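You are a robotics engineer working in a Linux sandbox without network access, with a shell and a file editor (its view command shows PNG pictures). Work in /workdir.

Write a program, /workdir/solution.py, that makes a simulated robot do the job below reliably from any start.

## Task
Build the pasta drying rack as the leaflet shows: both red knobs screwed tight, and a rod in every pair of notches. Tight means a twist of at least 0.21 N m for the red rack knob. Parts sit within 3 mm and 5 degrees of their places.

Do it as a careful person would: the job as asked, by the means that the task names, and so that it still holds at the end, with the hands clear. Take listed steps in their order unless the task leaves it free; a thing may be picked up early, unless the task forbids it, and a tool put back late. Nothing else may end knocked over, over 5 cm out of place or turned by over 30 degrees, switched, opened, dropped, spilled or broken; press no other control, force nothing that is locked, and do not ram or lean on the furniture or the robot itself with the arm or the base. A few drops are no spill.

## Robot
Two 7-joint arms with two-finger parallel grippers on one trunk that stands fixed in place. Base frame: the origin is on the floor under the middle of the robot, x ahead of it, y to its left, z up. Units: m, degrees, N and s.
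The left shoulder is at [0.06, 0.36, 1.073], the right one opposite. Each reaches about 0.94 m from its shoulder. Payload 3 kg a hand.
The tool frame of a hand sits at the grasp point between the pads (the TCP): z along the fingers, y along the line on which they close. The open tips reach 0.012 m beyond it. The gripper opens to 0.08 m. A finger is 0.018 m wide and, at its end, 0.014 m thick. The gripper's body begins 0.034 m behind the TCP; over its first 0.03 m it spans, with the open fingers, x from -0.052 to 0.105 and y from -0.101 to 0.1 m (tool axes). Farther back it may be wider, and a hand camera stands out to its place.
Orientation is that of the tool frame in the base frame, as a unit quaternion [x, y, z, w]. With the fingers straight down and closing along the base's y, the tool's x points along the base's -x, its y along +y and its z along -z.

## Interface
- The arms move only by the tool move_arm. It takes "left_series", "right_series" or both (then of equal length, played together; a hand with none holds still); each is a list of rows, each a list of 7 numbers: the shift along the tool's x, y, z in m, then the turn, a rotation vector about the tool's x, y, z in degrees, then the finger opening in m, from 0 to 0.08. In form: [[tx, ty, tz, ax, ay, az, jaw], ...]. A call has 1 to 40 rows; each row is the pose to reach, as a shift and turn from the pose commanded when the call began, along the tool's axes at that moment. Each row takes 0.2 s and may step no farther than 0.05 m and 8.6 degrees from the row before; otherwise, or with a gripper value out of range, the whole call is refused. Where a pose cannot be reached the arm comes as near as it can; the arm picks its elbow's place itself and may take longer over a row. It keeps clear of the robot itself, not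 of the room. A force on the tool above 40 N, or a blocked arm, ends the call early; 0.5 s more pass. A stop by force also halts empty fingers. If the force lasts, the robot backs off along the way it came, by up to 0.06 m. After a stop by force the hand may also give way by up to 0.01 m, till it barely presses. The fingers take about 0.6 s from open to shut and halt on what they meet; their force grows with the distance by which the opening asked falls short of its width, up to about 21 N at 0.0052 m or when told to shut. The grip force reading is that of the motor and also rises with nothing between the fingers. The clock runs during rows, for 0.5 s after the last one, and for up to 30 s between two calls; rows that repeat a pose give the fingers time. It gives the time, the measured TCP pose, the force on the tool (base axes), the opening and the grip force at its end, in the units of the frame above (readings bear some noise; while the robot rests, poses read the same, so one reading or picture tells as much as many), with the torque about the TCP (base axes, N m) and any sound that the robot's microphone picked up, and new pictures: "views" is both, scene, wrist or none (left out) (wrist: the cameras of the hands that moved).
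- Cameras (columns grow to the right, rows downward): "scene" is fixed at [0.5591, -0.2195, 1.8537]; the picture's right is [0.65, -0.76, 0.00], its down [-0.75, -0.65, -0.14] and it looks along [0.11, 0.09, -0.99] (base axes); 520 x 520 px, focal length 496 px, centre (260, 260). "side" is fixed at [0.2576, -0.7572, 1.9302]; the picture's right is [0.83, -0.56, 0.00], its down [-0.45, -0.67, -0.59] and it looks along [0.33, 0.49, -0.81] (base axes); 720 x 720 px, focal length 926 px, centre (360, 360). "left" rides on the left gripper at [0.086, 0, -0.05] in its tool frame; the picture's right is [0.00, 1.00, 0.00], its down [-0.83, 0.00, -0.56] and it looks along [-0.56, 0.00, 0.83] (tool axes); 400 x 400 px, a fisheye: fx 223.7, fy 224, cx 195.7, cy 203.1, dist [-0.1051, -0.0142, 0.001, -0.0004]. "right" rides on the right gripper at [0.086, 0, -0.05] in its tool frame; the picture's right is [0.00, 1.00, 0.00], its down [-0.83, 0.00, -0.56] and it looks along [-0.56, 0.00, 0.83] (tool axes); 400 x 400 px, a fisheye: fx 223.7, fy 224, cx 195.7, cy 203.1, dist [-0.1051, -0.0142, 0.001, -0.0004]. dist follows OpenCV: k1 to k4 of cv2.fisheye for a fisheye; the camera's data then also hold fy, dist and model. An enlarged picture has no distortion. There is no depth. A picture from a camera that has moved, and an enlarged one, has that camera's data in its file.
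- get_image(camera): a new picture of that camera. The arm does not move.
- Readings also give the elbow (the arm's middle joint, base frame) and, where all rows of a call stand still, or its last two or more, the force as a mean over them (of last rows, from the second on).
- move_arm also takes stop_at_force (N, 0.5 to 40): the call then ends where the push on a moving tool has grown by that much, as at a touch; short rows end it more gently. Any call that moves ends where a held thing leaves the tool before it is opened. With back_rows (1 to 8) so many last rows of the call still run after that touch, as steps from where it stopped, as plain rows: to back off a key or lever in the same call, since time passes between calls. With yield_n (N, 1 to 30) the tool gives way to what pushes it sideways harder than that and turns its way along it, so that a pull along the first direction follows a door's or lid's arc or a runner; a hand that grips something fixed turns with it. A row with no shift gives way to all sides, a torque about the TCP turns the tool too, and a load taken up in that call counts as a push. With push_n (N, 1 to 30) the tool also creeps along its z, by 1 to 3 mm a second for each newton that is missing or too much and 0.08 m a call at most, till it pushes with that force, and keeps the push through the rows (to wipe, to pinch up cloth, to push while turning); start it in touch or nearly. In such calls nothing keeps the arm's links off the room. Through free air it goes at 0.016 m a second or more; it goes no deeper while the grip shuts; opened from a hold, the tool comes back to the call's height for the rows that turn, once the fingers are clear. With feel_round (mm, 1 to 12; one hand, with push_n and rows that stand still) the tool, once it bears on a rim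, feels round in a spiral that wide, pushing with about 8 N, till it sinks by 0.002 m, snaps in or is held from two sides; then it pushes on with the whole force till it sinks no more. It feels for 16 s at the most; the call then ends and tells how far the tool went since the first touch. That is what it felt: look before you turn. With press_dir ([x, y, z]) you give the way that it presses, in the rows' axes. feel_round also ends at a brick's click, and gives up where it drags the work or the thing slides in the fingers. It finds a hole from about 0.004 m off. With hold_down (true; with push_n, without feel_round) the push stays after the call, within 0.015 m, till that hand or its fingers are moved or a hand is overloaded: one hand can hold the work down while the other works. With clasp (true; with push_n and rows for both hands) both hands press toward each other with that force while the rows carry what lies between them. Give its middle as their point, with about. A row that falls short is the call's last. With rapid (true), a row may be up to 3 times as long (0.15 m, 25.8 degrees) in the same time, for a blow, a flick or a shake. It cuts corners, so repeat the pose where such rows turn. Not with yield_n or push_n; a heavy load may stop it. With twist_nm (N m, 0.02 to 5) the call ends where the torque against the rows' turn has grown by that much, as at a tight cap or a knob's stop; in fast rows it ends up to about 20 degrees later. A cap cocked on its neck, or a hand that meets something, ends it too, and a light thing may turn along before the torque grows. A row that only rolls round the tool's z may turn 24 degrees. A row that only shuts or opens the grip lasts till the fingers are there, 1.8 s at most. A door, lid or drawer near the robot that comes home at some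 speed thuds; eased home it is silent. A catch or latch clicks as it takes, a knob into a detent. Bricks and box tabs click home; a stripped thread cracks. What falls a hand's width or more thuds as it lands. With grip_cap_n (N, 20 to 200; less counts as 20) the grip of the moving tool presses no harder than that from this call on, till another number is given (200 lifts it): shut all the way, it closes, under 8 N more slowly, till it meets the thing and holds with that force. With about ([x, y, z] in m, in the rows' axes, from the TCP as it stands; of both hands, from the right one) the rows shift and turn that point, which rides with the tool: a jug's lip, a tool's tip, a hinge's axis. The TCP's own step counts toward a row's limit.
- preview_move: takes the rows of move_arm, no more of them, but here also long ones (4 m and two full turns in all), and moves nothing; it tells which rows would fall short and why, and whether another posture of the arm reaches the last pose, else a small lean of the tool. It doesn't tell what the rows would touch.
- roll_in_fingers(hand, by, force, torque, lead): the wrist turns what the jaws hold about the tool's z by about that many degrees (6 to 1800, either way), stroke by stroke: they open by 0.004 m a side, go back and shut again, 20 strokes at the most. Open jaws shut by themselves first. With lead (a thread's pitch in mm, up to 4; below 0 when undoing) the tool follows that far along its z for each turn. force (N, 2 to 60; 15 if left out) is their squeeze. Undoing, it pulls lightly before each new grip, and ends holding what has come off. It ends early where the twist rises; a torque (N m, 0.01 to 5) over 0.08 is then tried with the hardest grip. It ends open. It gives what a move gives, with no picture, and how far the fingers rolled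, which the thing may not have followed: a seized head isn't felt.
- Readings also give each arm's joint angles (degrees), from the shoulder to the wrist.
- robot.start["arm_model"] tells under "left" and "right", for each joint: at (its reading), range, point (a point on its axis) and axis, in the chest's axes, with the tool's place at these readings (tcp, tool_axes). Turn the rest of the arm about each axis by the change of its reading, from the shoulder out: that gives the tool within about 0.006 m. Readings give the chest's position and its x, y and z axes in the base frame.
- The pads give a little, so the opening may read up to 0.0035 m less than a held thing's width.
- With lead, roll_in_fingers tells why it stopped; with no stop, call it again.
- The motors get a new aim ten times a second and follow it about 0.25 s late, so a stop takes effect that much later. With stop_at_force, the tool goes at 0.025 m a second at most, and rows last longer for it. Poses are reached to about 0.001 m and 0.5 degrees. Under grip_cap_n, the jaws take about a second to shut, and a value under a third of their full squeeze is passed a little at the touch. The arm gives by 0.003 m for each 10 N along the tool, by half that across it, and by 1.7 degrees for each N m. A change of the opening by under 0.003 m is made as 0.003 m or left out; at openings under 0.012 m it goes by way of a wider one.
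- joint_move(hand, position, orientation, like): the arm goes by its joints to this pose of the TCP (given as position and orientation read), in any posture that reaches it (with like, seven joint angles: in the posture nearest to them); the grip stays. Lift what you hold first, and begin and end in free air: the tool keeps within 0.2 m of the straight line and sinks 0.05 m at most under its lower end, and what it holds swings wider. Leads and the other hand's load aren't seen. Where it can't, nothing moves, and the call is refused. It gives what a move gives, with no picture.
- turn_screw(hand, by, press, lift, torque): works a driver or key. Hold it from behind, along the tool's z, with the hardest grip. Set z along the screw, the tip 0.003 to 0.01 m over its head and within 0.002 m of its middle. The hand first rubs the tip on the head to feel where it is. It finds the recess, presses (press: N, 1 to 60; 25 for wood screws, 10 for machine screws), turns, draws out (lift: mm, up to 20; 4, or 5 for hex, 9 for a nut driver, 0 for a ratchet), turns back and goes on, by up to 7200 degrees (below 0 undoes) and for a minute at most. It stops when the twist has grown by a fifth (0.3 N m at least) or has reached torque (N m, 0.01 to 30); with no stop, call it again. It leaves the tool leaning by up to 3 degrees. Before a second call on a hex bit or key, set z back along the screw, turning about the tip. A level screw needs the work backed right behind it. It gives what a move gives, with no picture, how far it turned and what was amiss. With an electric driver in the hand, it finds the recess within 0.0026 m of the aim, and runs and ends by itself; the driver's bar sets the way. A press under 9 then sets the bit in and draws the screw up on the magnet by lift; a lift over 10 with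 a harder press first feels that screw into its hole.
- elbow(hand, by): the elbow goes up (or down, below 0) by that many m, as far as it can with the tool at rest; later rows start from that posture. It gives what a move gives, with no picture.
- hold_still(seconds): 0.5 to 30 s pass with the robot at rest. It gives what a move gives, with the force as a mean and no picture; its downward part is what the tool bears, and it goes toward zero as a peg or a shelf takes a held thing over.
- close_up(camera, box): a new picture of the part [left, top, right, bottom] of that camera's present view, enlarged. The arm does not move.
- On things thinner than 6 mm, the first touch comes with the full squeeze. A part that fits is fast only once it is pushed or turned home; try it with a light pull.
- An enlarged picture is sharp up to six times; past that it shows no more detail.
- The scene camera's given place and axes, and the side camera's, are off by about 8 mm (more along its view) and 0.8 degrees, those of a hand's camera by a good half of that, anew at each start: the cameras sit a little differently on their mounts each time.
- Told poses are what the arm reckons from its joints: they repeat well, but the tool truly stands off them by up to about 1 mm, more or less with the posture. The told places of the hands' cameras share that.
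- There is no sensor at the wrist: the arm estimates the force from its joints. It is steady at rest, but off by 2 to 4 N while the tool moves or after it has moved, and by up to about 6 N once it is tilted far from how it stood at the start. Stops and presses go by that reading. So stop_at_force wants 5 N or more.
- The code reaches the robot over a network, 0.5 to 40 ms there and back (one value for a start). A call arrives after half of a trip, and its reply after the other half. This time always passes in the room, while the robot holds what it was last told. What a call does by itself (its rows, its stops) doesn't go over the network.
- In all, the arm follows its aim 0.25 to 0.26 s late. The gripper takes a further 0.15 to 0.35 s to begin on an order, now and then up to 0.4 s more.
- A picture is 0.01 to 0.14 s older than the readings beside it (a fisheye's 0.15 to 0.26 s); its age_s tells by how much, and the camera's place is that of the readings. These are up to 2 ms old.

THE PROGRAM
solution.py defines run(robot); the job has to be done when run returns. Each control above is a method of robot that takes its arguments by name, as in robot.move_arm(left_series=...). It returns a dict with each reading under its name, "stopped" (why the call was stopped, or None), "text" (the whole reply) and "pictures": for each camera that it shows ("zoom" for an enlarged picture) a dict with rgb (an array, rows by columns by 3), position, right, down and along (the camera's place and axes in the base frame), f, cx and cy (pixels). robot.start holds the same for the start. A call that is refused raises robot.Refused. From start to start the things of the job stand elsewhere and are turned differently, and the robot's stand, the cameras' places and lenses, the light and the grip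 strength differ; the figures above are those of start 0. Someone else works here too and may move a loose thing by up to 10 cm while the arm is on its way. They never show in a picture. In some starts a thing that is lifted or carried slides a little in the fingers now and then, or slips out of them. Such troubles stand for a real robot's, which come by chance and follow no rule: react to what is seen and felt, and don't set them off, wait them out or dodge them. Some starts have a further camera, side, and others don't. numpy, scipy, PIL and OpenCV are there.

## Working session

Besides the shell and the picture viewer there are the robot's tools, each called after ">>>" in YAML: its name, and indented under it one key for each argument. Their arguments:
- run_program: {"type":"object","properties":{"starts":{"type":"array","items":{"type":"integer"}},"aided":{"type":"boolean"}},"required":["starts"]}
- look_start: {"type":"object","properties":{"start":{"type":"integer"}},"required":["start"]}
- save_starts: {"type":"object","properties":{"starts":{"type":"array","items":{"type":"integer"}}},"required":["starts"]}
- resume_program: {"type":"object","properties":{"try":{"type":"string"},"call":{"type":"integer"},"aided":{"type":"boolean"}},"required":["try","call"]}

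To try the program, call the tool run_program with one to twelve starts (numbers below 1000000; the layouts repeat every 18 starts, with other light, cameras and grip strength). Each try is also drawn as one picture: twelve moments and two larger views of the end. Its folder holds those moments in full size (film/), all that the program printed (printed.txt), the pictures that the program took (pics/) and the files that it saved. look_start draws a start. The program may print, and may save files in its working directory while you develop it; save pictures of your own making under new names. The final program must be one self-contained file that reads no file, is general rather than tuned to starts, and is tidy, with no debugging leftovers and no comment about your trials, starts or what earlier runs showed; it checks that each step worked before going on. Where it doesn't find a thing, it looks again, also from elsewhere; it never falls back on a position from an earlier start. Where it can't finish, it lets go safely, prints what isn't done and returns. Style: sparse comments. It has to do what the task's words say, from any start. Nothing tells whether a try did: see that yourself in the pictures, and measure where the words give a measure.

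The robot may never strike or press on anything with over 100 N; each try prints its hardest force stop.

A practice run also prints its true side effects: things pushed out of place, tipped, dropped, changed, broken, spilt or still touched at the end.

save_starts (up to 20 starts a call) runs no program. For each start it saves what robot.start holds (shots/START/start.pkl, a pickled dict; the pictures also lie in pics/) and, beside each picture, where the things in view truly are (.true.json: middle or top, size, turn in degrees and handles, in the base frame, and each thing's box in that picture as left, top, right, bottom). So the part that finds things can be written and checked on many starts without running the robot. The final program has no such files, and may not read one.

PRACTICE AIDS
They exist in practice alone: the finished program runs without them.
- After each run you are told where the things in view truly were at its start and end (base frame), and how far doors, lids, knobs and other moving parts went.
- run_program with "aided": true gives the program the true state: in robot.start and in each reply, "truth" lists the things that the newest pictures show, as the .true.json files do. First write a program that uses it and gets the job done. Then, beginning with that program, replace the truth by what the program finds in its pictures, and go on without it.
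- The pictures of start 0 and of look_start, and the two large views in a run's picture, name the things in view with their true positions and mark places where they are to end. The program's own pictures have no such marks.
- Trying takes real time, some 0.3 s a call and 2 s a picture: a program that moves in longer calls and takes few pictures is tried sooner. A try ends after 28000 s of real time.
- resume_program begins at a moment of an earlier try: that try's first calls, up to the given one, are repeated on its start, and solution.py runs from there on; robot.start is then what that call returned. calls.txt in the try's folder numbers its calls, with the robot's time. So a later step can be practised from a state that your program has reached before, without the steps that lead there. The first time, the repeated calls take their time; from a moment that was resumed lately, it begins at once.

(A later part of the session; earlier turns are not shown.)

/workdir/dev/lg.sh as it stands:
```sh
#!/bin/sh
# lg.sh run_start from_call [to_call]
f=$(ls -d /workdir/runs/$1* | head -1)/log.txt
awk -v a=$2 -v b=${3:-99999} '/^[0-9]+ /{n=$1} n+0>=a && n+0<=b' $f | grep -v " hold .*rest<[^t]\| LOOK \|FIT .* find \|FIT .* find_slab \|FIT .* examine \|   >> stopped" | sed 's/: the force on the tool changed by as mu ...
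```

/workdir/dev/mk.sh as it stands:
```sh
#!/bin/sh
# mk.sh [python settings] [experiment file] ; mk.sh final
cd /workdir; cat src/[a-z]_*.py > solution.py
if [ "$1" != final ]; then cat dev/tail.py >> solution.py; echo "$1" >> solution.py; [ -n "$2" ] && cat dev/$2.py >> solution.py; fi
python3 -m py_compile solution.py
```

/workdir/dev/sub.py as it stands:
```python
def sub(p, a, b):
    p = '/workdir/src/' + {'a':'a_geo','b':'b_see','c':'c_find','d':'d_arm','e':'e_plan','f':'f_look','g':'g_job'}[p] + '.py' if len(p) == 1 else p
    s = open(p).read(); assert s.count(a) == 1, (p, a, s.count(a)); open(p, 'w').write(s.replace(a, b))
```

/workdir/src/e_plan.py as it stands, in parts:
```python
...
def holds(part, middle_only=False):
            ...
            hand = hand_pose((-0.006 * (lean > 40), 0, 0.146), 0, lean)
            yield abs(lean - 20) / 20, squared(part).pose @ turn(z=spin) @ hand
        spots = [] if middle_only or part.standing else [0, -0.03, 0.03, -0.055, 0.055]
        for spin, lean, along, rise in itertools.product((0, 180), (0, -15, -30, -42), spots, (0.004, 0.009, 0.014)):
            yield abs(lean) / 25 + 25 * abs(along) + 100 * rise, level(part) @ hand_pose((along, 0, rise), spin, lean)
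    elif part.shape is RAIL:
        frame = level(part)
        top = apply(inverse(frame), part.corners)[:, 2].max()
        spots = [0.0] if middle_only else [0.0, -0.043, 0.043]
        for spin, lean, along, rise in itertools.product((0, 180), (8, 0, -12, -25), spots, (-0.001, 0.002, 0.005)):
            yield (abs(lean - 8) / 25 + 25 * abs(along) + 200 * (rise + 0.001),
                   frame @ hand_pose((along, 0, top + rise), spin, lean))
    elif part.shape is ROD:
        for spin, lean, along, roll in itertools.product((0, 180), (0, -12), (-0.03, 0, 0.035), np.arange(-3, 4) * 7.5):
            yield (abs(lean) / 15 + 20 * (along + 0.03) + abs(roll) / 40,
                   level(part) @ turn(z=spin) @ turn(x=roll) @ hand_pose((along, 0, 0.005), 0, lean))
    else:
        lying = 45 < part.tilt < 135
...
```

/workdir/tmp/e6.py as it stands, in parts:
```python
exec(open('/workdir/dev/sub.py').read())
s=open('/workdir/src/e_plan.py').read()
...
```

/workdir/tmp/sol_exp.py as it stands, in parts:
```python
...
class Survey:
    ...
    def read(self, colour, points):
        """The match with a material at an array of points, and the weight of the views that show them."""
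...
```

View /workdir/tmp/a.png

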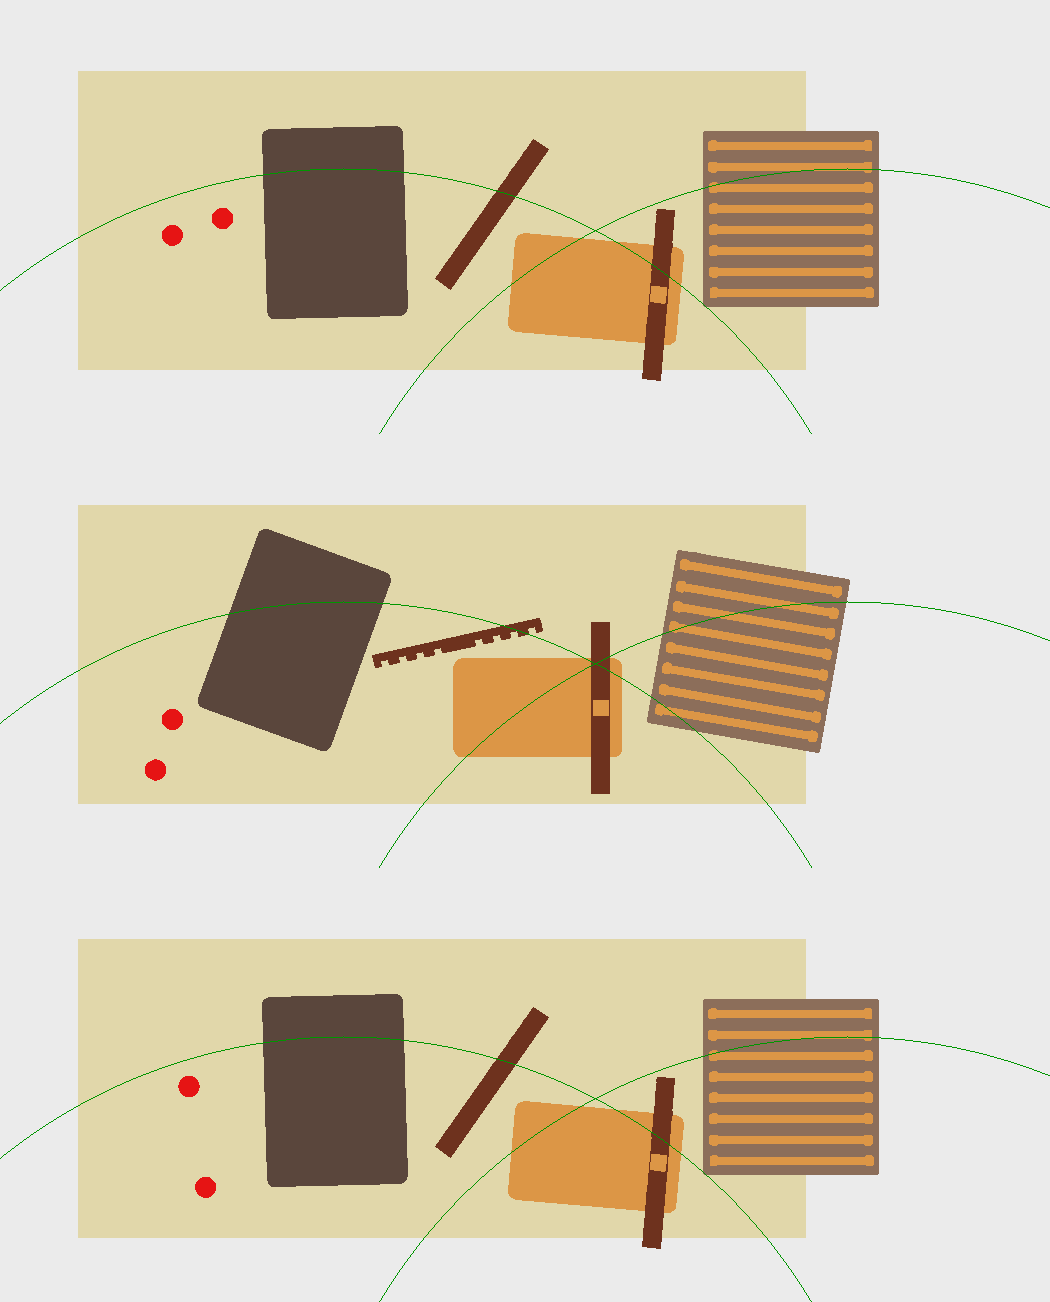

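```bash
cd /workdir; cat > tmp/e7.py <<'E'
exec(open('/workdir/dev/sub.py').read())
sub('e','''[0.0, -0.043, 0.043]
        for spin, lean, along, rise in itertools.product((0, 180), (8, 0, -12, -25), spots,''','''[0.0, -0.043, 0.043, -0.095, 0.095]
        for spin, lean, along, rise in itertools.product((0, 180), (8, 0, -12, -25, -38), spots,''')
E
python tmp/e7.py; f() { sed 's/ kno[^ ]*//g; s/\[[^]]*\]//; s/ rodR[^ ]*//g; s/short.*slack [^ ]*//' | cut -c1-200; }
(LIE=rail SEED=1 timeout 100 python dev/mock.py "[16]"; LIE=rail SEED=200 timeout 460 python dev/mock.py "range(0,18)") > tmp/m1.txt 2>&1 & (LIE=rail SEED=100 timeout 100 python dev/mock.py "[1,16]"; LIE=upright SEED=300 timeout 460 python dev/mock.py "range(0,18)") > tmp/m2.txt 2>&1; wait;  cat tmp/m1.txt tmp/m2.txt | f
```

```text
16 OK cpu 12 sim 509  LIE(0.81,0.13,0.767 yaw200 tilt171) roll(0.75,0.10) slide tip raiL8>8 raiL8>8@0.71,0.68 raiL8>8
0 OK cpu 11 sim 477  LIE(0.77,0.36,0.769 yaw10 tilt89) raiL8>8@0.77,0.56 tip raiL8>8 raiL8>8
1 OK cpu 9 sim 501  LIE(0.85,0.30,0.769 yaw175 tilt174) roll(0.66,0.11) slide tip raiL8>8 raiL8>8@0.60,0.32 raiL7>8
2 OK cpu 8 sim 454  LIE(0.81,0.15,0.779 yaw329 tilt179) roll(0.75,0.44) tip raiL8>8 raiL8>8
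3  cpu 40 sim 932  LIE(0.80,0.21,0.783 yaw31 tilt89) slide raiR12>11@0.60,0.12 tip raiL8>8 slide slide
4 OK cpu 7 sim 426  LIE(0.74,0.43,0.780 yaw222 tilt89) slide raiL1>8@0.70,0.65 tip raiL8>8 raiL8>8
5 OK cpu 13 sim 475  LIE(0.83,0.16,0.764 yaw296 tilt172) raiL8>8@0.72,0.58 roll(0.75,0.18) tip slide tip raiL0>0@0.75,0.67 raiL8>8 raiL8>8
6 OK cpu 8 sim 407  LIE(0.82,0.23,0.775 yaw358 tilt11) raiL3>8@0.79,0.63 raiL8>8 raiL7>8
7 OK cpu 7 sim 431  LIE(0.68,0.28,0.787 yaw318 tilt162) roll(0.77,0.49) tip raiL8>8 raiL8>8
8 OK cpu 8 sim 433  LIE(0.83,0.42,0.772 yaw305 tilt89) raiL17>8@0.70,0.65 tip raiL8>8 raiL8>8
9 OK cpu 17 sim 469  LIE(0.69,0.32,0.780 yaw247 tilt171) roll(0.72,0.06) slide tip raiL8>8 raiL8>7@0.66,0.58 raiL8>8
10 OK cpu 9 sim 439  LIE(0.79,0.37,0.770 yaw149 tilt172) roll(0.75,0.40) tip raiL8>8 raiL8>8
11 OK cpu 5 sim 408  LIE(0.72,0.23,0.777 yaw75 tilt89) raiL4>8@0.70,0.63 tip raiL8>8 raiL8>8
12 OK cpu 17 sim 462  LIE(0.75,0.19,0.749 yaw173 tilt0) raiL8>8 raiL8>8@0.74,0.55 raiL7>8
13 OK cpu 11 sim 498  LIE(0.64,0.17,0.769 yaw17 tilt170) roll(0.79,0.18) slide tip raiL8>8@0.74,0.65 raiL8>8 raiL7>8
14 OK cpu 8 sim 416  LIE(0.64,0.25,0.790 yaw17 tilt89) slide slide raiL1>0@0.74,0.61 tip raiL8>8 raiL8>8
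15 OK cpu 9 sim 488  LIE(0.83,0.07,0.779 yaw358 tilt179) roll(0.75,0.02) slide tip raiR8>8@0.70,-0.07 raiL8>8 raiR7>8
16 OK cpu 10 sim 439  LIE(0.83,0.39,0.783 yaw126 tilt0) raiL8>8 raiL8>8
17 OK cpu 5 sim 387  LIE(0.70,0.48,0.772 yaw242 tilt89) raiL16>7@0.70,0.65 tip raiL8>8 raiL8>8
1 OK cpu 22 sim 882  LIE(0.84,0.22,0.762 yaw282 tilt89) slide slide slide slide raiL8>8 raiL3>8@0.61,0.67 tip raiL0>0
16 OK cpu 12 sim 514  LIE(0.66,0.46,0.765 yaw344 tilt179) roll(0.75,0.10) slide tip raiL8>8 raiL8>8@0.63,0.70 raiL7>8
0 OK cpu 12 sim 454  LIE(0.77,0.31,0.785 yaw136 tilt89) uprL20>20 uprL0>0@0.72,0.58 uprL44>44
1 OK cpu 12 sim 477  LIE(0.71,0.14,0.781 yaw125 tilt89) uprL20>20 slide uprL0>0@0.62,0.53 uprL44>44
2 OK cpu 8 sim 432  LIE(0.79,0.38,0.785 yaw359 tilt89) uprL45>44 uprL20>20
3 OK cpu 7 sim 459  LIE(0.67,0.25,0.771 yaw290 tilt78) uprL33>44 uprL20>20
4 OK cpu 6 sim 405  LIE(0.75,0.47,0.776 yaw137 tilt103) uprL20>20 uprL14>0@0.74,0.58 uprL45>44
5 OK cpu 12 sim 445  LIE(0.78,0.38,0.767 yaw160 tilt89) slide tip uprL20>20 uprL0>0@0.74,0.22 uprL44>44
6 OK cpu 9 sim 420  LIE(0.63,0.19,0.751 yaw53 tilt89) uprL20>20 uprL0>0@0.70,0.60 uprL44>44
7 OK cpu 10 sim 455  LIE(0.77,0.37,0.784 yaw236 tilt82) slide tip uprL20>20 uprL8>0@0.74,0.65 uprL44>44
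8 OK cpu 10 sim 469  LIE(0.68,0.08,0.770 yaw319 tilt100) uprL20>20 uprL11>0@0.72,0.68 uprL45>44
9 OK cpu 15 sim 446  LIE(0.67,0.08,0.768 yaw354 tilt99) uprL20>20 uprL10>0@0.64,0.67 uprL45>44
10 OK cpu 12 sim 438  LIE(0.74,0.50,0.751 yaw241 tilt89) uprL20>20 uprL0>0@0.72,0.53 uprL44>44
11 OK cpu 6 sim 400  LIE(0.65,0.31,0.773 yaw230 tilt102) uprL20>20 uprL12>0@0.67,0.65 uprL45>44
12 OK cpu 16 sim 457  LIE(0.75,0.22,0.751 yaw202 tilt89) uprL45>44 uprL20>20
13 OK cpu 17 sim 607  LIE(0.77,0.27,0.774 yaw280 tilt93) uprL20>20 slide slide uprL26>30@0.65,0.60 uprL45>44
14 OK cpu 5 sim 385  LIE(0.83,0.38,0.781 yaw270 tilt106) uprL20>20 uprL16>0@0.67,0.63 uprL45>44
15 OK cpu 6 sim 424  LIE(0.80,0.46,0.785 yaw115 tilt89) uprL45>44 uprL20>20
16 OK cpu 12 sim 479  LIE(0.85,0.08,0.751 yaw346 tilt89) uprL20>20 uprL0>0@0.78,0.62 uprL44>44
17 OK cpu 3 sim 359  LIE(0.83,0.15,0.781 yaw354 tilt89) uprL45>44 uprL20>20
```

```bash
cd /workdir; sh dev/mk.sh "MAX_SETBACKS=6"; cp -r src tmp/src_v9
```

```text
(no output)
```

>>> run_program:
  starts: [54,59,43,44,45,48,51,52]
  aided: true

```text
start 54: the program ran to its end; ended at 1566 s after 1006 calls; force stops 0; side effects: none; picture: runs/048_start54/film.png
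truly, at the start (base frame, m): pasta rack base middle [0.736, -0.028, 0.755], turned 82.0 degrees; pasta rack upright middle [0.837, 0.214, 0.843], turned -94.0 degrees; notched rail middle [0.732, 0.366, 0.765], turned 94.0 degrees; pasta rack upright middle [0.768, 0.219, 0.843], turned -94.0 degrees; notched rail middle [0.757, 0.292, 0.765], turned -94.0 degrees; drying rod middle [0.669, -0.424, 0.76], turned -165.0 degrees; drying rod middle [0.697, -0.416, 0.76], turned 15.0 degrees; drying rod middle [0.727, -0.409, 0.76], turned -165.0 degrees; drying rod middle [0.756, -0.401, 0.76], turned -165.0 degrees; drying rod middle [0.785, -0.393, 0.76], turned -165.0 degrees; drying rod middle [0.814, -0.386, 0.76], turned -165.0 degrees; drying rod middle [0.842, -0.378, 0.76], turned 15.0 degrees; drying rod middle [0.872, -0.37, 0.76], turned -165.0 degrees; red rack knob middle [0.683, 0.143, 0.751], turned 153.0 degrees; red rack knob middle [0.752, 0.152, 0.753], turned -162.0 degrees; pasta rack parts board middle [0.757, 0.28, 0.752], turned -94.0 degrees
truly, at the end (base frame, m): pasta rack base middle [0.701, -0.018, 0.755], turned 70.0 degrees; pasta rack upright middle [0.67, -0.103, 0.85], turned 162.0 degrees; notched rail middle [0.67, -0.103, 0.929], turned 69.0 degrees; pasta rack upright middle [0.732, 0.066, 0.85], turned 161.0 degrees; notched rail middle [0.732, 0.066, 0.929], turned -111.0 degrees; drying rod middle [0.802, -0.058, 0.934], turned 160.0 degrees; drying rod middle [0.777, -0.047, 0.934], turned -20.0 degrees; drying rod middle [0.753, -0.038, 0.934], turned -20.0 degrees; drying rod middle [0.728, -0.03, 0.934], turned -20.0 degrees; drying rod middle [0.673, -0.008, 0.934], turned -20.0 degrees; drying rod middle [0.649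, 0.003, 0.934], turned -20.0 degrees; drying rod middle [0.625, 0.012, 0.934], turned -20.0 degrees; drying rod middle [0.6, 0.02, 0.934], turned -20.0 degrees; red rack knob middle [0.67, -0.103, 0.949], turned 140.0 degrees; red rack knob middle [0.732, 0.066, 0.949], turned -73.0 degrees; orange tea towel middle [0.718, -0.677, 0.761], its own corners [[0.66, -0.575, 0.741], [0.747, -0.606, 0.741], [0.809, -0.623, 0.741], [0.709, -0.787, 0.741]], 25% lying open
[78] setback: stopped in row 4 (left hand): the held thing left the tool; the commanded pose is now the measured one
[188] setback: stopped in row 4 (left hand): the held thing left the tool; the commanded pose is now the measured one
[678] setback: stopped in row 4 (left hand): the held thing left the tool; the commanded pose is now the measured one
[1006] the rack is built
calls 1006 views 151 real 2013

start 59: the program ran to its end; ended at 1170 s after 741 calls; force stops 0; side effects: none; picture: runs/048_start59/film.png
truly, at the start (base frame, m): pasta rack base middle [0.726, 0.048, 0.755], turned -99.0 degrees; pasta rack upright middle [0.857, 0.305, 0.843], turned -99.0 degrees; notched rail middle [0.795, 0.447, 0.765], turned -99.0 degrees; pasta rack upright middle [0.788, 0.316, 0.843], turned -99.0 degrees; notched rail middle [0.737, 0.263, 0.753], turned -101.0 degrees; drying rod middle [0.671, -0.319, 0.76], turned -166.0 degrees; drying rod middle [0.699, -0.312, 0.76], turned 14.0 degrees; drying rod middle [0.729, -0.305, 0.76], turned -166.0 degrees; drying rod middle [0.759, -0.298, 0.76], turned -166.0 degrees; drying rod middle [0.788, -0.291, 0.76], turned -166.0 degrees; drying rod middle [0.817, -0.284, 0.76], turned -166.0 degrees; drying rod middle [0.845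, -0.277, 0.76], turned 14.0 degrees; drying rod middle [0.875, -0.269, 0.76], turned -166.0 degrees; red rack knob middle [0.693, 0.344, 0.767], turned -122.0 degrees; red rack knob middle [0.605, 0.363, 0.751], turned -57.0 degrees; rod board middle [0.773, -0.294, 0.752], turned -76.0 degrees
truly, at the end (base frame, m): pasta rack base middle [0.726, 0.048, 0.755], turned -99.0 degrees; pasta rack upright middle [0.74, 0.137, 0.85], turned 172.0 degrees; notched rail middle [0.712, -0.041, 0.929], turned -99.0 degrees; pasta rack upright middle [0.712, -0.041, 0.85], turned 173.0 degrees; notched rail middle [0.74, 0.137, 0.929], turned -100.0 degrees; drying rod middle [0.832, 0.03, 0.934], turned -9.0 degrees; drying rod middle [0.808, 0.035, 0.934], turned -9.0 degrees; drying rod middle [0.782, 0.039, 0.934], turned -9.0 degrees; drying rod middle [0.756, 0.043, 0.934], turned -9.0 degrees; drying rod middle [0.697, 0.054, 0.934], turned 171.0 degrees; drying rod middle [0.671, 0.058, 0.934], turned -9.0 degrees; drying rod middle [0.645, 0.061, 0.934], turned -9.0 degrees; drying rod middle [0.62, 0.066, 0.934], turned -9.0 degrees; red rack knob middle [0.712, -0.041, 0.949], turned 90.0 degrees; red rack knob middle [0.74, 0.137, 0.949], turned 147.0 degrees; orange tea towel middle [0.718, -0.577, 0.761], its own corners [[0.66, -0.475, 0.741], [0.747, -0.506, 0.741], [0.809, -0.523, 0.741], [0.709, -0.687, 0.741]], 25% lying open
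[741] the rack is built
calls 741 views 103 real 1543

start 43: the program ran to its end; ended at 1109 s after 666 calls; force stops 0; side effects: none; picture: runs/048_start43/film.png
truly, at the start (base frame, m): pasta rack base middle [0.738, 0.11, 0.755], turned -164.0 degrees; pasta rack upright middle [0.855, 0.32, 0.843], turned -90.0 degrees; notched rail middle [0.85, 0.508, 0.753], turned -79.0 degrees; pasta rack upright middle [0.785, 0.32, 0.843], turned -90.0 degrees; notched rail middle [0.684, 0.401, 0.765], turned 79.0 degrees; drying rod middle [0.666, -0.27, 0.76], turned 180.0 degrees; drying rod middle [0.694, -0.27, 0.76], turned 0.0 degrees; drying rod middle [0.726, -0.27, 0.76], turned 180.0 degrees; drying rod middle [0.756, -0.27, 0.76], turned 180.0 degrees; drying rod middle [0.786, -0.27, 0.76], turned 180.0 degrees; drying rod middle [0.816, -0.27, 0.76], turned 180.0 degrees; drying rod middle [0.844, -0.27, 0.76], turned 0.0 degrees; drying rod middle [0.876, -0.27, 0.76], turned 180.0 degrees; red rack knob middle [0.667, 0.294, 0.767], turned 78.0 degrees; red rack knob middle [0.776, 0.242, 0.751], turned 157.0 degrees; pasta rack parts board middle [0.77, 0.38, 0.752], turned -90.0 degrees
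truly, at the end (base frame, m): pasta rack base middle [0.705, 0.081, 0.755], turned -133.0 degrees; pasta rack upright middle [0.766, 0.147, 0.85], turned -133.0 degrees; notched rail middle [0.644, 0.014, 0.929], turned -133.0 degrees; pasta rack upright middle [0.644, 0.014, 0.85], turned -132.0 degrees; notched rail middle [0.766, 0.147, 0.929], turned 47.0 degrees; drying rod middle [0.785, 0.007, 0.934], turned 137.0 degrees; drying rod middle [0.765, 0.025, 0.934], turned -42.0 degrees; drying rod middle [0.747, 0.043, 0.934], turned -43.0 degrees; drying rod middle [0.728, 0.06, 0.934], turned -43.0 degrees; drying rod middle [0.684, 0.102, 0.934], turned 137.0 degrees; drying rod middle [0.665, 0.119, 0.934], turned 137.0 degrees; drying rod middle [0.644, 0.136, 0.934], turned -43.0 degrees; drying rod middle [0.626, 0.154, 0.934], turned -43.0 degrees; red rack knob middle [0.766, 0.147, 0.949], turned 102.0 degrees; red rack knob middle [0.644, 0.014, 0.949], turned -90.0 degrees; orange tea towel middle [0.718, -0.577, 0.761], its own corners [[0.66, -0.475, 0.741], [0.747, -0.506, 0.741], [0.809, -0.523, 0.741], [0.709, -0.687, 0.741]], 25% lying open
[666] the rack is built
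calls 666 views 101 real 1450

start 44: the program ran to its end; ended at 1186 s after 722 calls; force stops 0; side effects: none; picture: runs/048_start44/film.png
truly, at the start (base frame, m): pasta rack base middle [0.766, -0.006, 0.755], turned -146.0 degrees; pasta rack upright middle [0.86, 0.263, 0.843], turned -88.0 degrees; notched rail middle [0.69, 0.445, 0.749], turned 95.0 degrees; pasta rack upright middle [0.79, 0.261, 0.843], turned -88.0 degrees; notched rail middle [0.773, 0.332, 0.765], turned -88.0 degrees; drying rod middle [0.666, -0.32, 0.76], turned 180.0 degrees; drying rod middle [0.694, -0.32, 0.76], turned 0.0 degrees; drying rod middle [0.726, -0.32, 0.76], turned 180.0 degrees; drying rod middle [0.756, -0.32, 0.76], turned 180.0 degrees; drying rod middle [0.786, -0.32, 0.76], turned 180.0 degrees; drying rod middle [0.816, -0.32, 0.76], turned 180.0 degrees; drying rod middle [0.844, -0.32, 0.76], turned 0.0 degrees; drying rod middle [0.876, -0.32, 0.76], turned 180.0 degrees; red rack knob middle [0.715, 0.184, 0.753], turned 139.0 degrees; red rack knob middle [0.654, 0.235, 0.767], turned 18.0 degrees; pasta rack parts board middle [0.773, 0.32, 0.752], turned -88.0 degrees
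truly, at the end (base frame, m): pasta rack base middle [0.731, 0.018, 0.755], turned -120.0 degrees; pasta rack upright middle [0.777, 0.096, 0.85], turned -120.0 degrees; notched rail middle [0.686, -0.06, 0.929], turned 58.0 degrees; pasta rack upright middle [0.686, -0.06, 0.85], turned -119.0 degrees; notched rail middle [0.777, 0.096, 0.929], turned -121.0 degrees; drying rod middle [0.824, -0.037, 0.934], turned -30.0 degrees; drying rod middle [0.802, -0.024, 0.934], turned -30.0 degrees; drying rod middle [0.779, -0.011, 0.934], turned -30.0 degrees; drying rod middle [0.757, 0.002, 0.934], turned -30.0 degrees; drying rod middle [0.706, 0.035, 0.934], turned -30.0 degrees; drying rod middle [0.684, 0.047, 0.934], turned -30.0 degrees; drying rod middle [0.662, 0.061, 0.934], turned 150.0 degrees; drying rod middle [0.64, 0.074, 0.934], turned -30.0 degrees; red rack knob middle [0.686, -0.06, 0.949], turned -142.0 degrees; red rack knob middle [0.777, 0.096, 0.949], turned -19.0 degrees; orange tea towel middle [0.718, -0.627, 0.761], its own corners [[0.66, -0.525, 0.741], [0.747, -0.556, 0.741], [0.809, -0.573, 0.741], [0.709, -0.737, 0.741]], 25% lying open
[577] setback: stopped in row 8 (right hand): the held thing left the tool; the commanded pose is now the measured one
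[722] the rack is built
calls 722 views 113 real 1561

start 45: the program ran to its end; ended at 1065 s after 639 calls; force stops 0; side effects: none; picture: runs/048_start45/film.png
truly, at the start (base frame, m): pasta rack base middle [0.781, -0.001, 0.755], turned 48.0 degrees; pasta rack upright middle [0.818, 0.253, 0.843], turned -95.0 degrees; notched rail middle [0.822, 0.434, 0.749], turned -98.0 degrees; pasta rack upright middle [0.748, 0.259, 0.843], turned -95.0 degrees; notched rail middle [0.638, 0.423, 0.765], turned 9.0 degrees; drying rod middle [0.665, -0.354, 0.76], turned -175.0 degrees; drying rod middle [0.694, -0.352, 0.76], turned 5.0 degrees; drying rod middle [0.725, -0.349, 0.76], turned -175.0 degrees; drying rod middle [0.755, -0.347, 0.76], turned -175.0 degrees; drying rod middle [0.785, -0.344, 0.76], turned -175.0 degrees; drying rod middle [0.814, -0.342, 0.76], turned -175.0 degrees; drying rod middle [0.843, -0.339, 0.76], turned 5.0 degrees; drying rod middle [0.874, -0.337, 0.76], turned -175.0 degrees; red rack knob middle [0.7, 0.254, 0.767], turned 32.0 degrees; red rack knob middle [0.644, 0.192, 0.751], turned 10.0 degrees; pasta rack parts board middle [0.738, 0.32, 0.752], turned -95.0 degrees
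truly, at the end (base frame, m): pasta rack base middle [0.735, 0.022, 0.755], turned 59.0 degrees; pasta rack upright middle [0.782, 0.099, 0.85], turned -29.0 degrees; notched rail middle [0.689, -0.055, 0.929], turned 58.0 degrees; pasta rack upright middle [0.689, -0.055, 0.85], turned -119.0 degrees; notched rail middle [0.782, 0.099, 0.929], turned 58.0 degrees; drying rod middle [0.828, -0.034, 0.934], turned 149.0 degrees; drying rod middle [0.806, -0.021, 0.934], turned -31.0 degrees; drying rod middle [0.784, -0.007, 0.934], turned -31.0 degrees; drying rod middle [0.762, 0.006, 0.934], turned -31.0 degrees; drying rod middle [0.71, 0.038, 0.934], turned 149.0 degrees; drying rod middle [0.688, 0.051, 0.934], turned -31.0 degrees; drying rod middle [0.665, 0.065, 0.934], turned -31.0 degrees; drying rod middle [0.644, 0.078, 0.934], turned -31.0 degrees; red rack knob middle [0.782, 0.099, 0.949], turned 82.0 degrees; red rack knob middle [0.689, -0.055, 0.949], turned 78.0 degrees; orange tea towel middle [0.718, -0.627, 0.761], its own corners [[0.66, -0.525, 0.741], [0.747, -0.556, 0.741], [0.809, -0.573, 0.741], [0.709, -0.737, 0.741]], 25% lying open
[639] the rack is built
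calls 639 views 96 real 1443

start 48: the program ran to its end; ended at 893 s after 503 calls; force stops 0; side effects: dryer knob on the floor; picture: runs/048_start48/film.png
truly, at the start (base frame, m): pasta rack base middle [0.756, 0.021, 0.755], turned -110.0 degrees; pasta rack upright middle [0.855, 0.32, 0.843], turned -90.0 degrees; notched rail middle [0.765, 0.486, 0.764], turned 73.0 degrees; pasta rack upright middle [0.785, 0.32, 0.843], turned -90.0 degrees; notched rail middle [0.786, 0.391, 0.765], turned -93.0 degrees; drying rod middle [0.666, -0.27, 0.76], turned 180.0 degrees; drying rod middle [0.694, -0.27, 0.76], turned 0.0 degrees; drying rod middle [0.726, -0.27, 0.76], turned 180.0 degrees; drying rod middle [0.756, -0.27, 0.76], turned 180.0 degrees; drying rod middle [0.786, -0.27, 0.76], turned 180.0 degrees; drying rod middle [0.816, -0.27, 0.76], turned 180.0 degrees; drying rod middle [0.844, -0.27, 0.76], turned 0.0 degrees; drying rod middle [0.876, -0.27, 0.76], turned 180.0 degrees; red rack knob middle [0.726, 0.241, 0.751], turned 106.0 degrees; red rack knob middle [0.599, 0.311, 0.751], turned -18.0 degrees; rod board middle [0.77, -0.27, 0.752], turned -90.0 degrees
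truly, at the end (base frame, m): pasta rack base middle [0.72, 0.039, 0.755], turned -115.0 degrees; pasta rack upright middle [0.681, -0.042, 0.85], turned -115.0 degrees; notched rail middle [0.759, 0.12, 0.929], turned 64.0 degrees; pasta rack upright middle [0.759, 0.12, 0.85], turned -117.0 degrees; notched rail middle [0.681, -0.042, 0.929], turned -117.0 degrees; drying rod middle [0.666, -0.27, 0.76], turned 180.0 degrees; drying rod middle [0.694, -0.27, 0.76], turned 0.0 degrees; drying rod middle [0.726, -0.27, 0.76], turned 180.0 degrees; drying rod middle [0.756, -0.27, 0.76], turned 180.0 degrees; drying rod middle [0.786, -0.27, 0.76], turned 180.0 degrees; drying rod middle [0.816, -0.27, 0.76], turned 180.0 degrees; drying rod middle [0.844, -0.27, 0.76], turned 0.0 degrees; drying rod middle [0.876, -0.27, 0.76], turned 180.0 degrees; red rack knob middle [0.681, -0.042, 0.949], turned -77.0 degrees; red rack knob middle [0.512, -0.034, 0.013], turned -127.0 degrees; orange tea towel middle [0.718, -0.577, 0.761], its own corners [[0.66, -0.475, 0.741], [0.747, -0.506, 0.741], [0.809, -0.523, 0.741], [0.709, -0.687, 0.741]], 25% lying open
[98] setback: stopped in row 5 (left hand): the held thing left the tool; the commanded pose is now the measured one
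[356] setback: one knob was not found
[387] setback: one knob was not found
[416] setback: one knob was not found
[445] setback: one knob was not found
[474] setback: one knob was not found
[503] setback: one knob was not found
halted
calls 503 views 107 real 1082

start 51: the program ran to its end; ended at 1145 s after 681 calls; force stops 1, the hardest at 40 N; side effects: none; picture: runs/048_start51/film.png
truly, at the start (base frame, m): pasta rack base middle [0.806, 0.081, 0.755], turned 140.0 degrees; pasta rack upright middle [0.854, 0.318, 0.843], turned -95.0 degrees; notched rail middle [0.78, 0.455, 0.765], turned -95.0 degrees; pasta rack upright middle [0.784, 0.324, 0.843], turned -95.0 degrees; notched rail middle [0.775, 0.397, 0.765], turned -95.0 degrees; drying rod middle [0.664, -0.289, 0.76], turned 174.0 degrees; drying rod middle [0.692, -0.292, 0.76], turned -6.0 degrees; drying rod middle [0.723, -0.296, 0.76], turned 174.0 degrees; drying rod middle [0.753, -0.299, 0.76], turned 174.0 degrees; drying rod middle [0.783, -0.302, 0.76], turned 174.0 degrees; drying rod middle [0.813, -0.306, 0.76], turned 174.0 degrees; drying rod middle [0.841, -0.309, 0.76], turned -6.0 degrees; drying rod middle [0.872, -0.312, 0.76], turned 174.0 degrees; red rack knob middle [0.658, 0.363, 0.767], turned 74.0 degrees; red rack knob middle [0.781, 0.266, 0.753], turned -138.0 degrees; rod board middle [0.767, -0.301, 0.752], turned -96.0 degrees
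truly, at the end (base frame, m): pasta rack base middle [0.71, 0.058, 0.755], turned -141.0 degrees; pasta rack upright middle [0.779, 0.115, 0.85], turned -142.0 degrees; notched rail middle [0.64, 0.001, 0.929], turned -141.0 degrees; pasta rack upright middle [0.64, 0.001, 0.85], turned -49.0 degrees; notched rail middle [0.779, 0.115, 0.929], turned -140.0 degrees; drying rod middle [0.778, -0.026, 0.934], turned 129.0 degrees; drying rod middle [0.762, -0.005, 0.934], turned -51.0 degrees; drying rod middle [0.746, 0.015, 0.934], turned -51.0 degrees; drying rod middle [0.729, 0.035, 0.934], turned -51.0 degrees; drying rod middle [0.69, 0.081, 0.934], turned 129.0 degrees; drying rod middle [0.674, 0.101, 0.934], turned -51.0 degrees; drying rod middle [0.657, 0.121, 0.934], turned -51.0 degrees; drying rod middle [0.641, 0.141, 0.934], turned -51.0 degrees; red rack knob middle [0.779, 0.115, 0.949], turned 27.0 degrees; red rack knob middle [0.64, 0.001, 0.949], turned -180.0 degrees; orange tea towel middle [0.718, -0.577, 0.761], its own corners [[0.66, -0.475, 0.741], [0.747, -0.506, 0.741], [0.809, -0.523, 0.741], [0.709, -0.687, 0.741]], 25% lying open
[329] setback: stopped in row 1 (left hand): the force on the tool passed its limit at 40 N (the readings are from after the stop); the commanded pose is now the measured one
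[681] the rack is built
calls 681 views 107 real 1526

start 52: the program ran to its end; ended at 1090 s after 645 calls; force stops 0; side effects: none; picture: runs/048_start52/film.png
truly, at the start (base frame, m): pasta rack base middle [0.705, 0.031, 0.755], turned -35.0 degrees; pasta rack upright middle [0.849, 0.314, 0.843], turned -88.0 degrees; notched rail middle [0.76, 0.442, 0.765], turned -88.0 degrees; pasta rack upright middle [0.779, 0.312, 0.843], turned -88.0 degrees; notched rail middle [0.761, 0.384, 0.765], turned -88.0 degrees; drying rod middle [0.662, -0.281, 0.76], turned -180.0 degrees; drying rod middle [0.691, -0.28, 0.76], turned 0.0 degrees; drying rod middle [0.722, -0.28, 0.76], turned -180.0 degrees; drying rod middle [0.752, -0.28, 0.76], turned -180.0 degrees; drying rod middle [0.782, -0.28, 0.76], turned -180.0 degrees; drying rod middle [0.812, -0.28, 0.76], turned -180.0 degrees; drying rod middle [0.841, -0.279, 0.76], turned 0.0 degrees; drying rod middle [0.872, -0.279, 0.76], turned -180.0 degrees; red rack knob middle [0.829, 0.235, 0.751], turned -156.0 degrees; red rack knob middle [0.675, 0.212, 0.753], turned 50.0 degrees; rod board middle [0.767, -0.28, 0.752], turned -90.0 degrees
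truly, at the end (base frame, m): pasta rack base middle [0.682, 0.054, 0.755], turned -66.0 degrees; pasta rack upright middle [0.719, -0.028, 0.85], turned -155.0 degrees; notched rail middle [0.719, -0.028, 0.929], turned -66.0 degrees; pasta rack upright middle [0.645, 0.136, 0.85], turned -158.0 degrees; notched rail middle [0.645, 0.136, 0.929], turned 115.0 degrees; drying rod middle [0.78, 0.1, 0.934], turned 24.0 degrees; drying rod middle [0.757, 0.088, 0.934], turned 24.0 degrees; drying rod middle [0.734, 0.077, 0.934], turned 24.0 degrees; drying rod middle [0.709, 0.067, 0.934], turned 24.0 degrees; drying rod middle [0.655, 0.042, 0.934], turned -156.0 degrees; drying rod middle [0.631, 0.031, 0.934], turned 24.0 degrees; drying rod middle [0.608, 0.02, 0.934], turned 24.0 degrees; drying rod middle [0.584, 0.009, 0.934], turned 24.0 degrees; red rack knob middle [0.719, -0.028, 0.949], turned -155.0 degrees; red rack knob middle [0.645, 0.136, 0.949], turned -61.0 degrees; orange tea towel middle [0.718, -0.577, 0.761], its own corners [[0.66, -0.475, 0.741], [0.747, -0.506, 0.741], [0.809, -0.523, 0.741], [0.709, -0.687, 0.741]], 25% lying open
[645] the rack is built
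calls 645 views 95 real 1435
```

```bash
cd /workdir; grep "THING knob\|THING rail\|THING base\|THING parts" runs/048_start48/log.txt | head -6; W=170 sh dev/lg.sh 048_start48 62 99 | grep -v "settle\|FIT" | tail -32; echo; W=210 sh dev/lg.sh 048_start51 316 331
```

```text
   THING base [0.756  0.0205 0.7553] yaw70.0 tilt0.0
   THING parts board [0.7691 0.3803 0.7529] yaw0.1 tilt0.0
   THING rail [0.7859 0.3911 0.7651] yaw176.7 tilt0.3
   THING knob [0.7262 0.2413 0.7516] yaw0.6 tilt179.3
   THING knob [0.5989 0.3113 0.7517] yaw-0.4 tilt179.5
   THING rail [0.7653 0.4862 0.7644] yaw164.2 tilt16.4
   THING rod [ 0.7255 -0.2704  0.7608] yaw90.0 tilt90.1
   THING rod [ 0.6944 -0.2706  0.7608] yaw90.1 tilt90.1
   THING rod [ 0.6655 -0.2704  0.7608] yaw90.0 tilt90.1
   THING rail [0.7859 0.3911 0.7651] yaw176.7 tilt0.3
   THING knob [0.7262 0.2413 0.7516] yaw0.6 tilt179.3
   THING knob [0.5989 0.3113 0.7517] yaw-0.4 tilt179.5
   THING rail [0.7653 0.4862 0.7644] yaw164.2 tilt16.4
== advance call 71 real 174 []
== set_aside call 71 real 174 ['knob[0.7262 0.2413 0.7516]']
72 t162 L 18 tr<clamp<take<set_aside  [0.6962 0.2414 0.8212] yaw0.0 sl25 F [0.2,-2.7,-0.7] T [0.28,-0.01,0.05] gap 0.039 0.1 q 18 34 -9 120 -12 0 24
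76 t166 L 6 clamp<take<set_aside<right_up {'saf': 10} [0.7247 0.2417 0.7585] yaw-0.0 sl25 F [0.7,-3.6,1.5] T [0.33,0.04,0.04] gap 0.039 0.0 q 16 46 -7 110 -11 -1 23
77 t167 L 1 grip<clamp<take<set_aside  [0.7248 0.2417 0.7585] yaw0.0 sl25 F [0.5,-3.5,1.6] T [0.32,0.08,0.02] gap 0.0262 37.9 q 16 46 -7 110 -11 -1 23
78 t169 L 4 take<set_aside<right_up  [0.7257 0.2417 0.7929] yaw0.0 sl25 F [-2.6,-2.9,0.2] T [0.19,-0.11,0.11] gap 0.0262 38.0 q 15 41 -6 113 -11 1 22
79 t173 L 18 tr<put_down<set_aside<right_up  [0.6523 0.6238 0.7949] yaw-40.0 sl47 F [-3.7,0.2,0.9] T [-0.11,-0.3,-0.39] gap 0.0262 38.2 q -6 57 -11 74 -27 80 -41
82 t177 L 12 lower<put_down<set_aside<right_up {'saf': 6} [0.6523 0.6233 0.7601] yaw-39.9 sl47 F [-2.8,-0.6,2.6] T [-0.01,-0.14,-0.2] gap 0.0262 38.1 q -6 62 -10 71 -27 7
83 t178 L 1 grip<withdraw<release<put_down  [0.6522 0.6234 0.7578] yaw-39.9 sl47 F [-2.5,0.6,0.0] T [-0.18,-0.25,-0.25] gap 0.0393 0.1 q -6 62 -10 71 -27 78 -40
84 t180 L 7 withdraw<release<put_down<set_aside  [0.6914 0.5906 0.8057] yaw-39.9 sl47 F [-3.7,0.9,0.2] T [-0.16,-0.14,-0.28] gap 0.0393 0.0 q -4 64 -10 60 -25 88 -42
85 t182 L 8 tr<view_of<examine<follow  [0.6362 0.6338 0.8492] yaw-30.3 sl0 F [1.4,-1.5,-1.0] T [0.11,0.05,-0.08] gap 0.0795 0.1 q -27 32 2 107 -2 40 -53
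== advance call 87 real 215 []
== set_aside call 87 real 215 ['knob[0.5989 0.3113 0.7517]']
88 t188 L 9 tr<clamp<take<set_aside  [0.5704 0.3104 0.8228] yaw0.6 sl25 F [2.7,-1.3,-2.3] T [0.16,0.3,-0.08] gap 0.0395 0.0 q 9 22 0 147 17 -15 -6
95 t195 L 6 clamp<take<set_aside<right_up {'saf': 10} [0.5983 0.3115 0.7572] yaw-0.1 sl25 F [-0.4,1.5,-0.9] T [-0.09,0.03,-0.11] gap 0.0395 0.0 q 7 35 1 137 15 -18 -6
96 t196 L 1 grip<clamp<take<set_aside  [0.5983 0.3116 0.7578] yaw-0.2 sl25 F [-1.0,0.8,-1.5] T [-0.07,-0.2,-0.15] gap 0.0262 37.9 q 7 35 1 137 15 -19 -6
97 t197 L 4 take<set_aside<right_up  [0.5979 0.3117 0.7931] yaw-0.1 sl25 F [-0.4,-1.7,-1.6] T [0.05,-0.07,0.02] gap 0.0262 37.9 q 9 29 0 140 16 -14 -7
98 t199 L 16 tr<put_down<set_aside<right_up  [0.6046 0.4015 0.8281] yaw-8.9 sl14 F [1.0,-1.4,0.5] T [0.05,0.06,-0.01] gap 0.0 29.6 q 20 23 -21 135 7 10 -14
   >> heard: thud
   STOPPED: stopped in row 5 (left hand): the held thing left the tool
== SETBACK in set_aside stopped in row 5 (left hand): the held thing left the tool
== SETBACK in advance stopped in row 5 (left hand): the held thing left the tool
PRINT setback: stopped in row 5 (left hand): the held thing left the tool
== let_go call 98 real 232 []
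99 t200 L 1 grip<let_go  [0.6045 0.4018 0.8279] yaw-8.8 sl14 F [0.2,-1.9,-0.6] T [0.23,0.05,-0.09] gap 0.015 0.0 q 20 23 -21 135 7 10 -14

317 t547 L 1 grip<fill  [0.779  0.113  0.9575] yaw-134.5 sl0 F [0.0,1.3,-1.0] T [-0.2,0.0,-0.09] gap 0.0385 0.1 q 17 46 2 65 -2 68 -114
318 t549 L 5 screw<set_knob<fill  [0.7794 0.1135 1.007 ] yaw-134.5 sl0 F [1.9,1.4,-0.2] T [-0.31,0.21,0.04] gap 0.0385 0.0 q 17 44 2 60 -2 74 -114
   FIT rail [49] sight 0.78 mid [0.7796 0.1149 0.9299] yaw-46.4 tilt0.1 moved [ 0.5  0.5 -0.   0.1 -0.   4.1] err [ 0.6 -0.1  0.9] true yaw -137.0 tilt 0
   FIT knob [49] check_knob 0.94 mid [0.7795 0.1152 0.9498] yaw-46.4 tilt0.1 moved [-0.1  0.3 -0.  -0.   0.   0. ] err [0.5 0.2 0.8] true yaw 30.0 tilt 0
== advance call 320 real 788 []
== mount call 320 real 788 ['place5']
321 t554 L 15 tr<clamp<take<fill  [0.6753 0.6009 0.8275] yaw-30.3 sl0 F [-1.0,2.3,-0.5] T [-0.31,-0.22,-0.06] gap 0.0385 0.0 q -3 40 -19 100 18 42 -63
   FIT knob [50] confirm 0.92 mid [0.6747 0.5999 0.7513] yaw1.2 tilt0.7 moved [ 0.2 -0.3 -0.1  0.1 -0.1  0.2] err [ 0.7 -0.1  0.3] true yaw -70.0 tilt 0
324 t556 L 4 settle<clamp<take<fill  [0.6748 0.6004 0.7859] yaw-29.9 sl0 F [-0.3,2.3,0.0] T [-0.28,-0.02,0.07] gap 0.0385 0.0 q -4 44 -17 99 19 39 -62
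325 t557 L 2 settle<clamp<take<fill  [0.6748 0.6004 0.785 ] yaw-29.9 sl0 F [0.6,3.2,-0.2] T [-0.44,0.09,-0.1] gap 0.0385 0.1 q -5 44 -17 99 19 39 -63
326 t558 L 2 settle<clamp<take<fill  [0.6751 0.5995 0.785 ] yaw-29.9 sl0 F [0.5,2.3,-0.6] T [-0.26,0.21,-0.03] gap 0.0385 0.0 q -5 44 -17 100 20 38 -63
327 t559 L 2 settle<clamp<take<fill  [0.6741 0.5997 0.786 ] yaw-29.9 sl0 F [-1.1,2.2,-0.8] T [-0.28,-0.12,0.01] gap 0.0385 0.1 q -4 44 -17 99 19 38 -62
328 t561 L 6 clamp<take<fill {'saf': 10} [0.6751 0.6    0.7568] yaw-30.4 sl0 F [0.8,2.7,-0.1] T [-0.4,0.1,-0.09] gap 0.0385 0.0 q -6 48 -16 98 20 36 -64
329 t562 L 1 grip<clamp<take<fill  [0.6752 0.5999 0.7569] yaw-30.4 sl0 F [0.9,0.5,-0.5] T [-0.03,0.07,-0.03] gap 0.0284 28.0 q -6 48 -16 98 20 37 -64
   STOPPED: stopped in row 1 (left hand): the force on the tool passed its limit at 40 N (the readings are from after the stop)
== SETBACK in mount stopped in row 1 (left hand): the force on the tool passed its limit at 40 N (the readings are from after the stop)
== SETBACK in advance stopped in row 1 (left hand): the force on the tool passed its limit at 40 N (the readings are from after the stop)
PRINT setback: stopped in row 1 (left hand): the force on the tool passed its limit at 40 N (the readings are from after the stop)
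== let_go call 329 real 798 []
330 t563 L 1 grip<let_go  [0.6751 0.5998 0.7571] yaw-30.4 sl0 F [0.8,0.5,-0.9] T [-0.04,0.08,-0.04] gap 0.0384 0.1 q -6 47 -16 98 20 37 -64
331 t564 L 4 let_go  [0.675  0.6006 0.797 ] yaw-30.4 sl0 F [-0.2,2.6,-2.3] T [-0.25,-0.05,0.03] gap 0.0384 0.0 q -5 43 -17 99 18 40 -63
== review call 331 real 799 []
```

```bash
cd /workdir; for r in 54 44; do grep -B4 "STOPPED.*left the tool" runs/048_start$r/log.txt | grep -v ">>" | cut -c1-150; done
```

```text
76 t148 move L 1 grip<clamp<take<set_aside  [0.7524 0.1502 0.7613] yaw-71.8 sl25 F [-1.1, 0.4, 0.6] T [-0.02, -0.06, 0.15] gap 0.0265 20.5 q 28 69 -12
77 t149 move L 4 take<set_aside<right_up  [0.7524 0.1495 0.7961] yaw-71.8 sl25 F [-0.4, 1.6, 0.5] T [-0.25, 0.11, 0.09] gap 0.0265 20.6 q 30 65 -15 55
78 t151 move L 25 travel<put_down<set_aside<right_up  [0.7505 0.1511 0.9326] yaw-71.9 sl25 F [-0.9, 1.7, 0.8] T [-0.05, -0.09, 0.1] gap 0.0 15.1 q 30 
   STOPPED: stopped in row 4 (left hand): the held thing left the tool; the commanded pose is now the measured one
--
186 t328 move L 6 clamp<take<set_aside<right_up {'stop_at_force': 10} [0.6497 0.5772 0.7604] yaw-32.9 sl25 F [-0.7, 1.9, 1.5] T [-0.05, 0.17, 0.06] ga
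187 t329 move L 1 grip<clamp<take<set_aside  [0.6497 0.5771 0.7604] yaw-32.9 sl25 F [-0.8, 2.2, 1.7] T [-0.1, 0.19, 0.06] gap 0.0267 20.7 q -47 44 26 
188 t330 move L 4 take<set_aside<right_up  [0.6501 0.5775 0.7956] yaw-32.8 sl25 F [0.4, 1.3, -1.3] T [-0.08, 0.37, -0.09] gap 0.0 15.2 q -48 39 27 117
   STOPPED: stopped in row 4 (left hand): the held thing left the tool; the commanded pose is now the measured one
--
676 t1090 move L 1 turn_knob<screw<set_knob<fill  [0.7327 0.0643 0.9561] yaw-147.1 sl1 F [-2.7, 0.6, 2.6] T [-0.06, -0.07, 0.21] gap 0.0281 21.5 q 5 4
677 t1091 hold L 0 rest<screw<set_knob<fill  [0.7327 0.0642 0.9561] yaw-147.1 sl1 F [-2.7, 1.0, 2.5] T [-0.07, -0.07, 0.16] gap 0.0281 21.0 q 5 43 26 
678 t1092 move L 7 turn_knob<screw<set_knob<fill {'twist_nm': 0.25} [0.7311 0.0639 0.9547] yaw-168.1 sl1 F [-3.9, 0.4, 1.8] T [0.0, 0.0, -0.1] gap 0.0
   STOPPED: stopped in row 4 (left hand): the held thing left the tool; the commanded pose is now the measured one
575 t967 move R 1 grip<clamp<take<fill  [ 0.785  -0.3509  0.7657] yaw89.7 sl0 F [-1.4, 1.4, 0.0] T [-0.09, 0.03, -0.02] gap 0.009 40.5 q 10 56 -12 79 
576 t968 move R 4 take<fill  [ 0.7854 -0.35    0.8012] yaw89.7 sl0 F [-0.9, 0.1, -1.1] T [-0.06, 0.04, -0.2] gap 0.009 40.6 q 10 52 -12 81 13 48 -95
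577 t970 move R 18 travel<carry<set_rod<fill  [ 0.7759 -0.312   1.0114] yaw86.5 sl0 F [0.4, 0.5, -1.6] T [0.07, 0.08, 0.05] gap 0.0 31.8 q 15 34 -15 7
   STOPPED: stopped in row 8 (right hand): the held thing left the tool; the commanded pose is now the measured one
```

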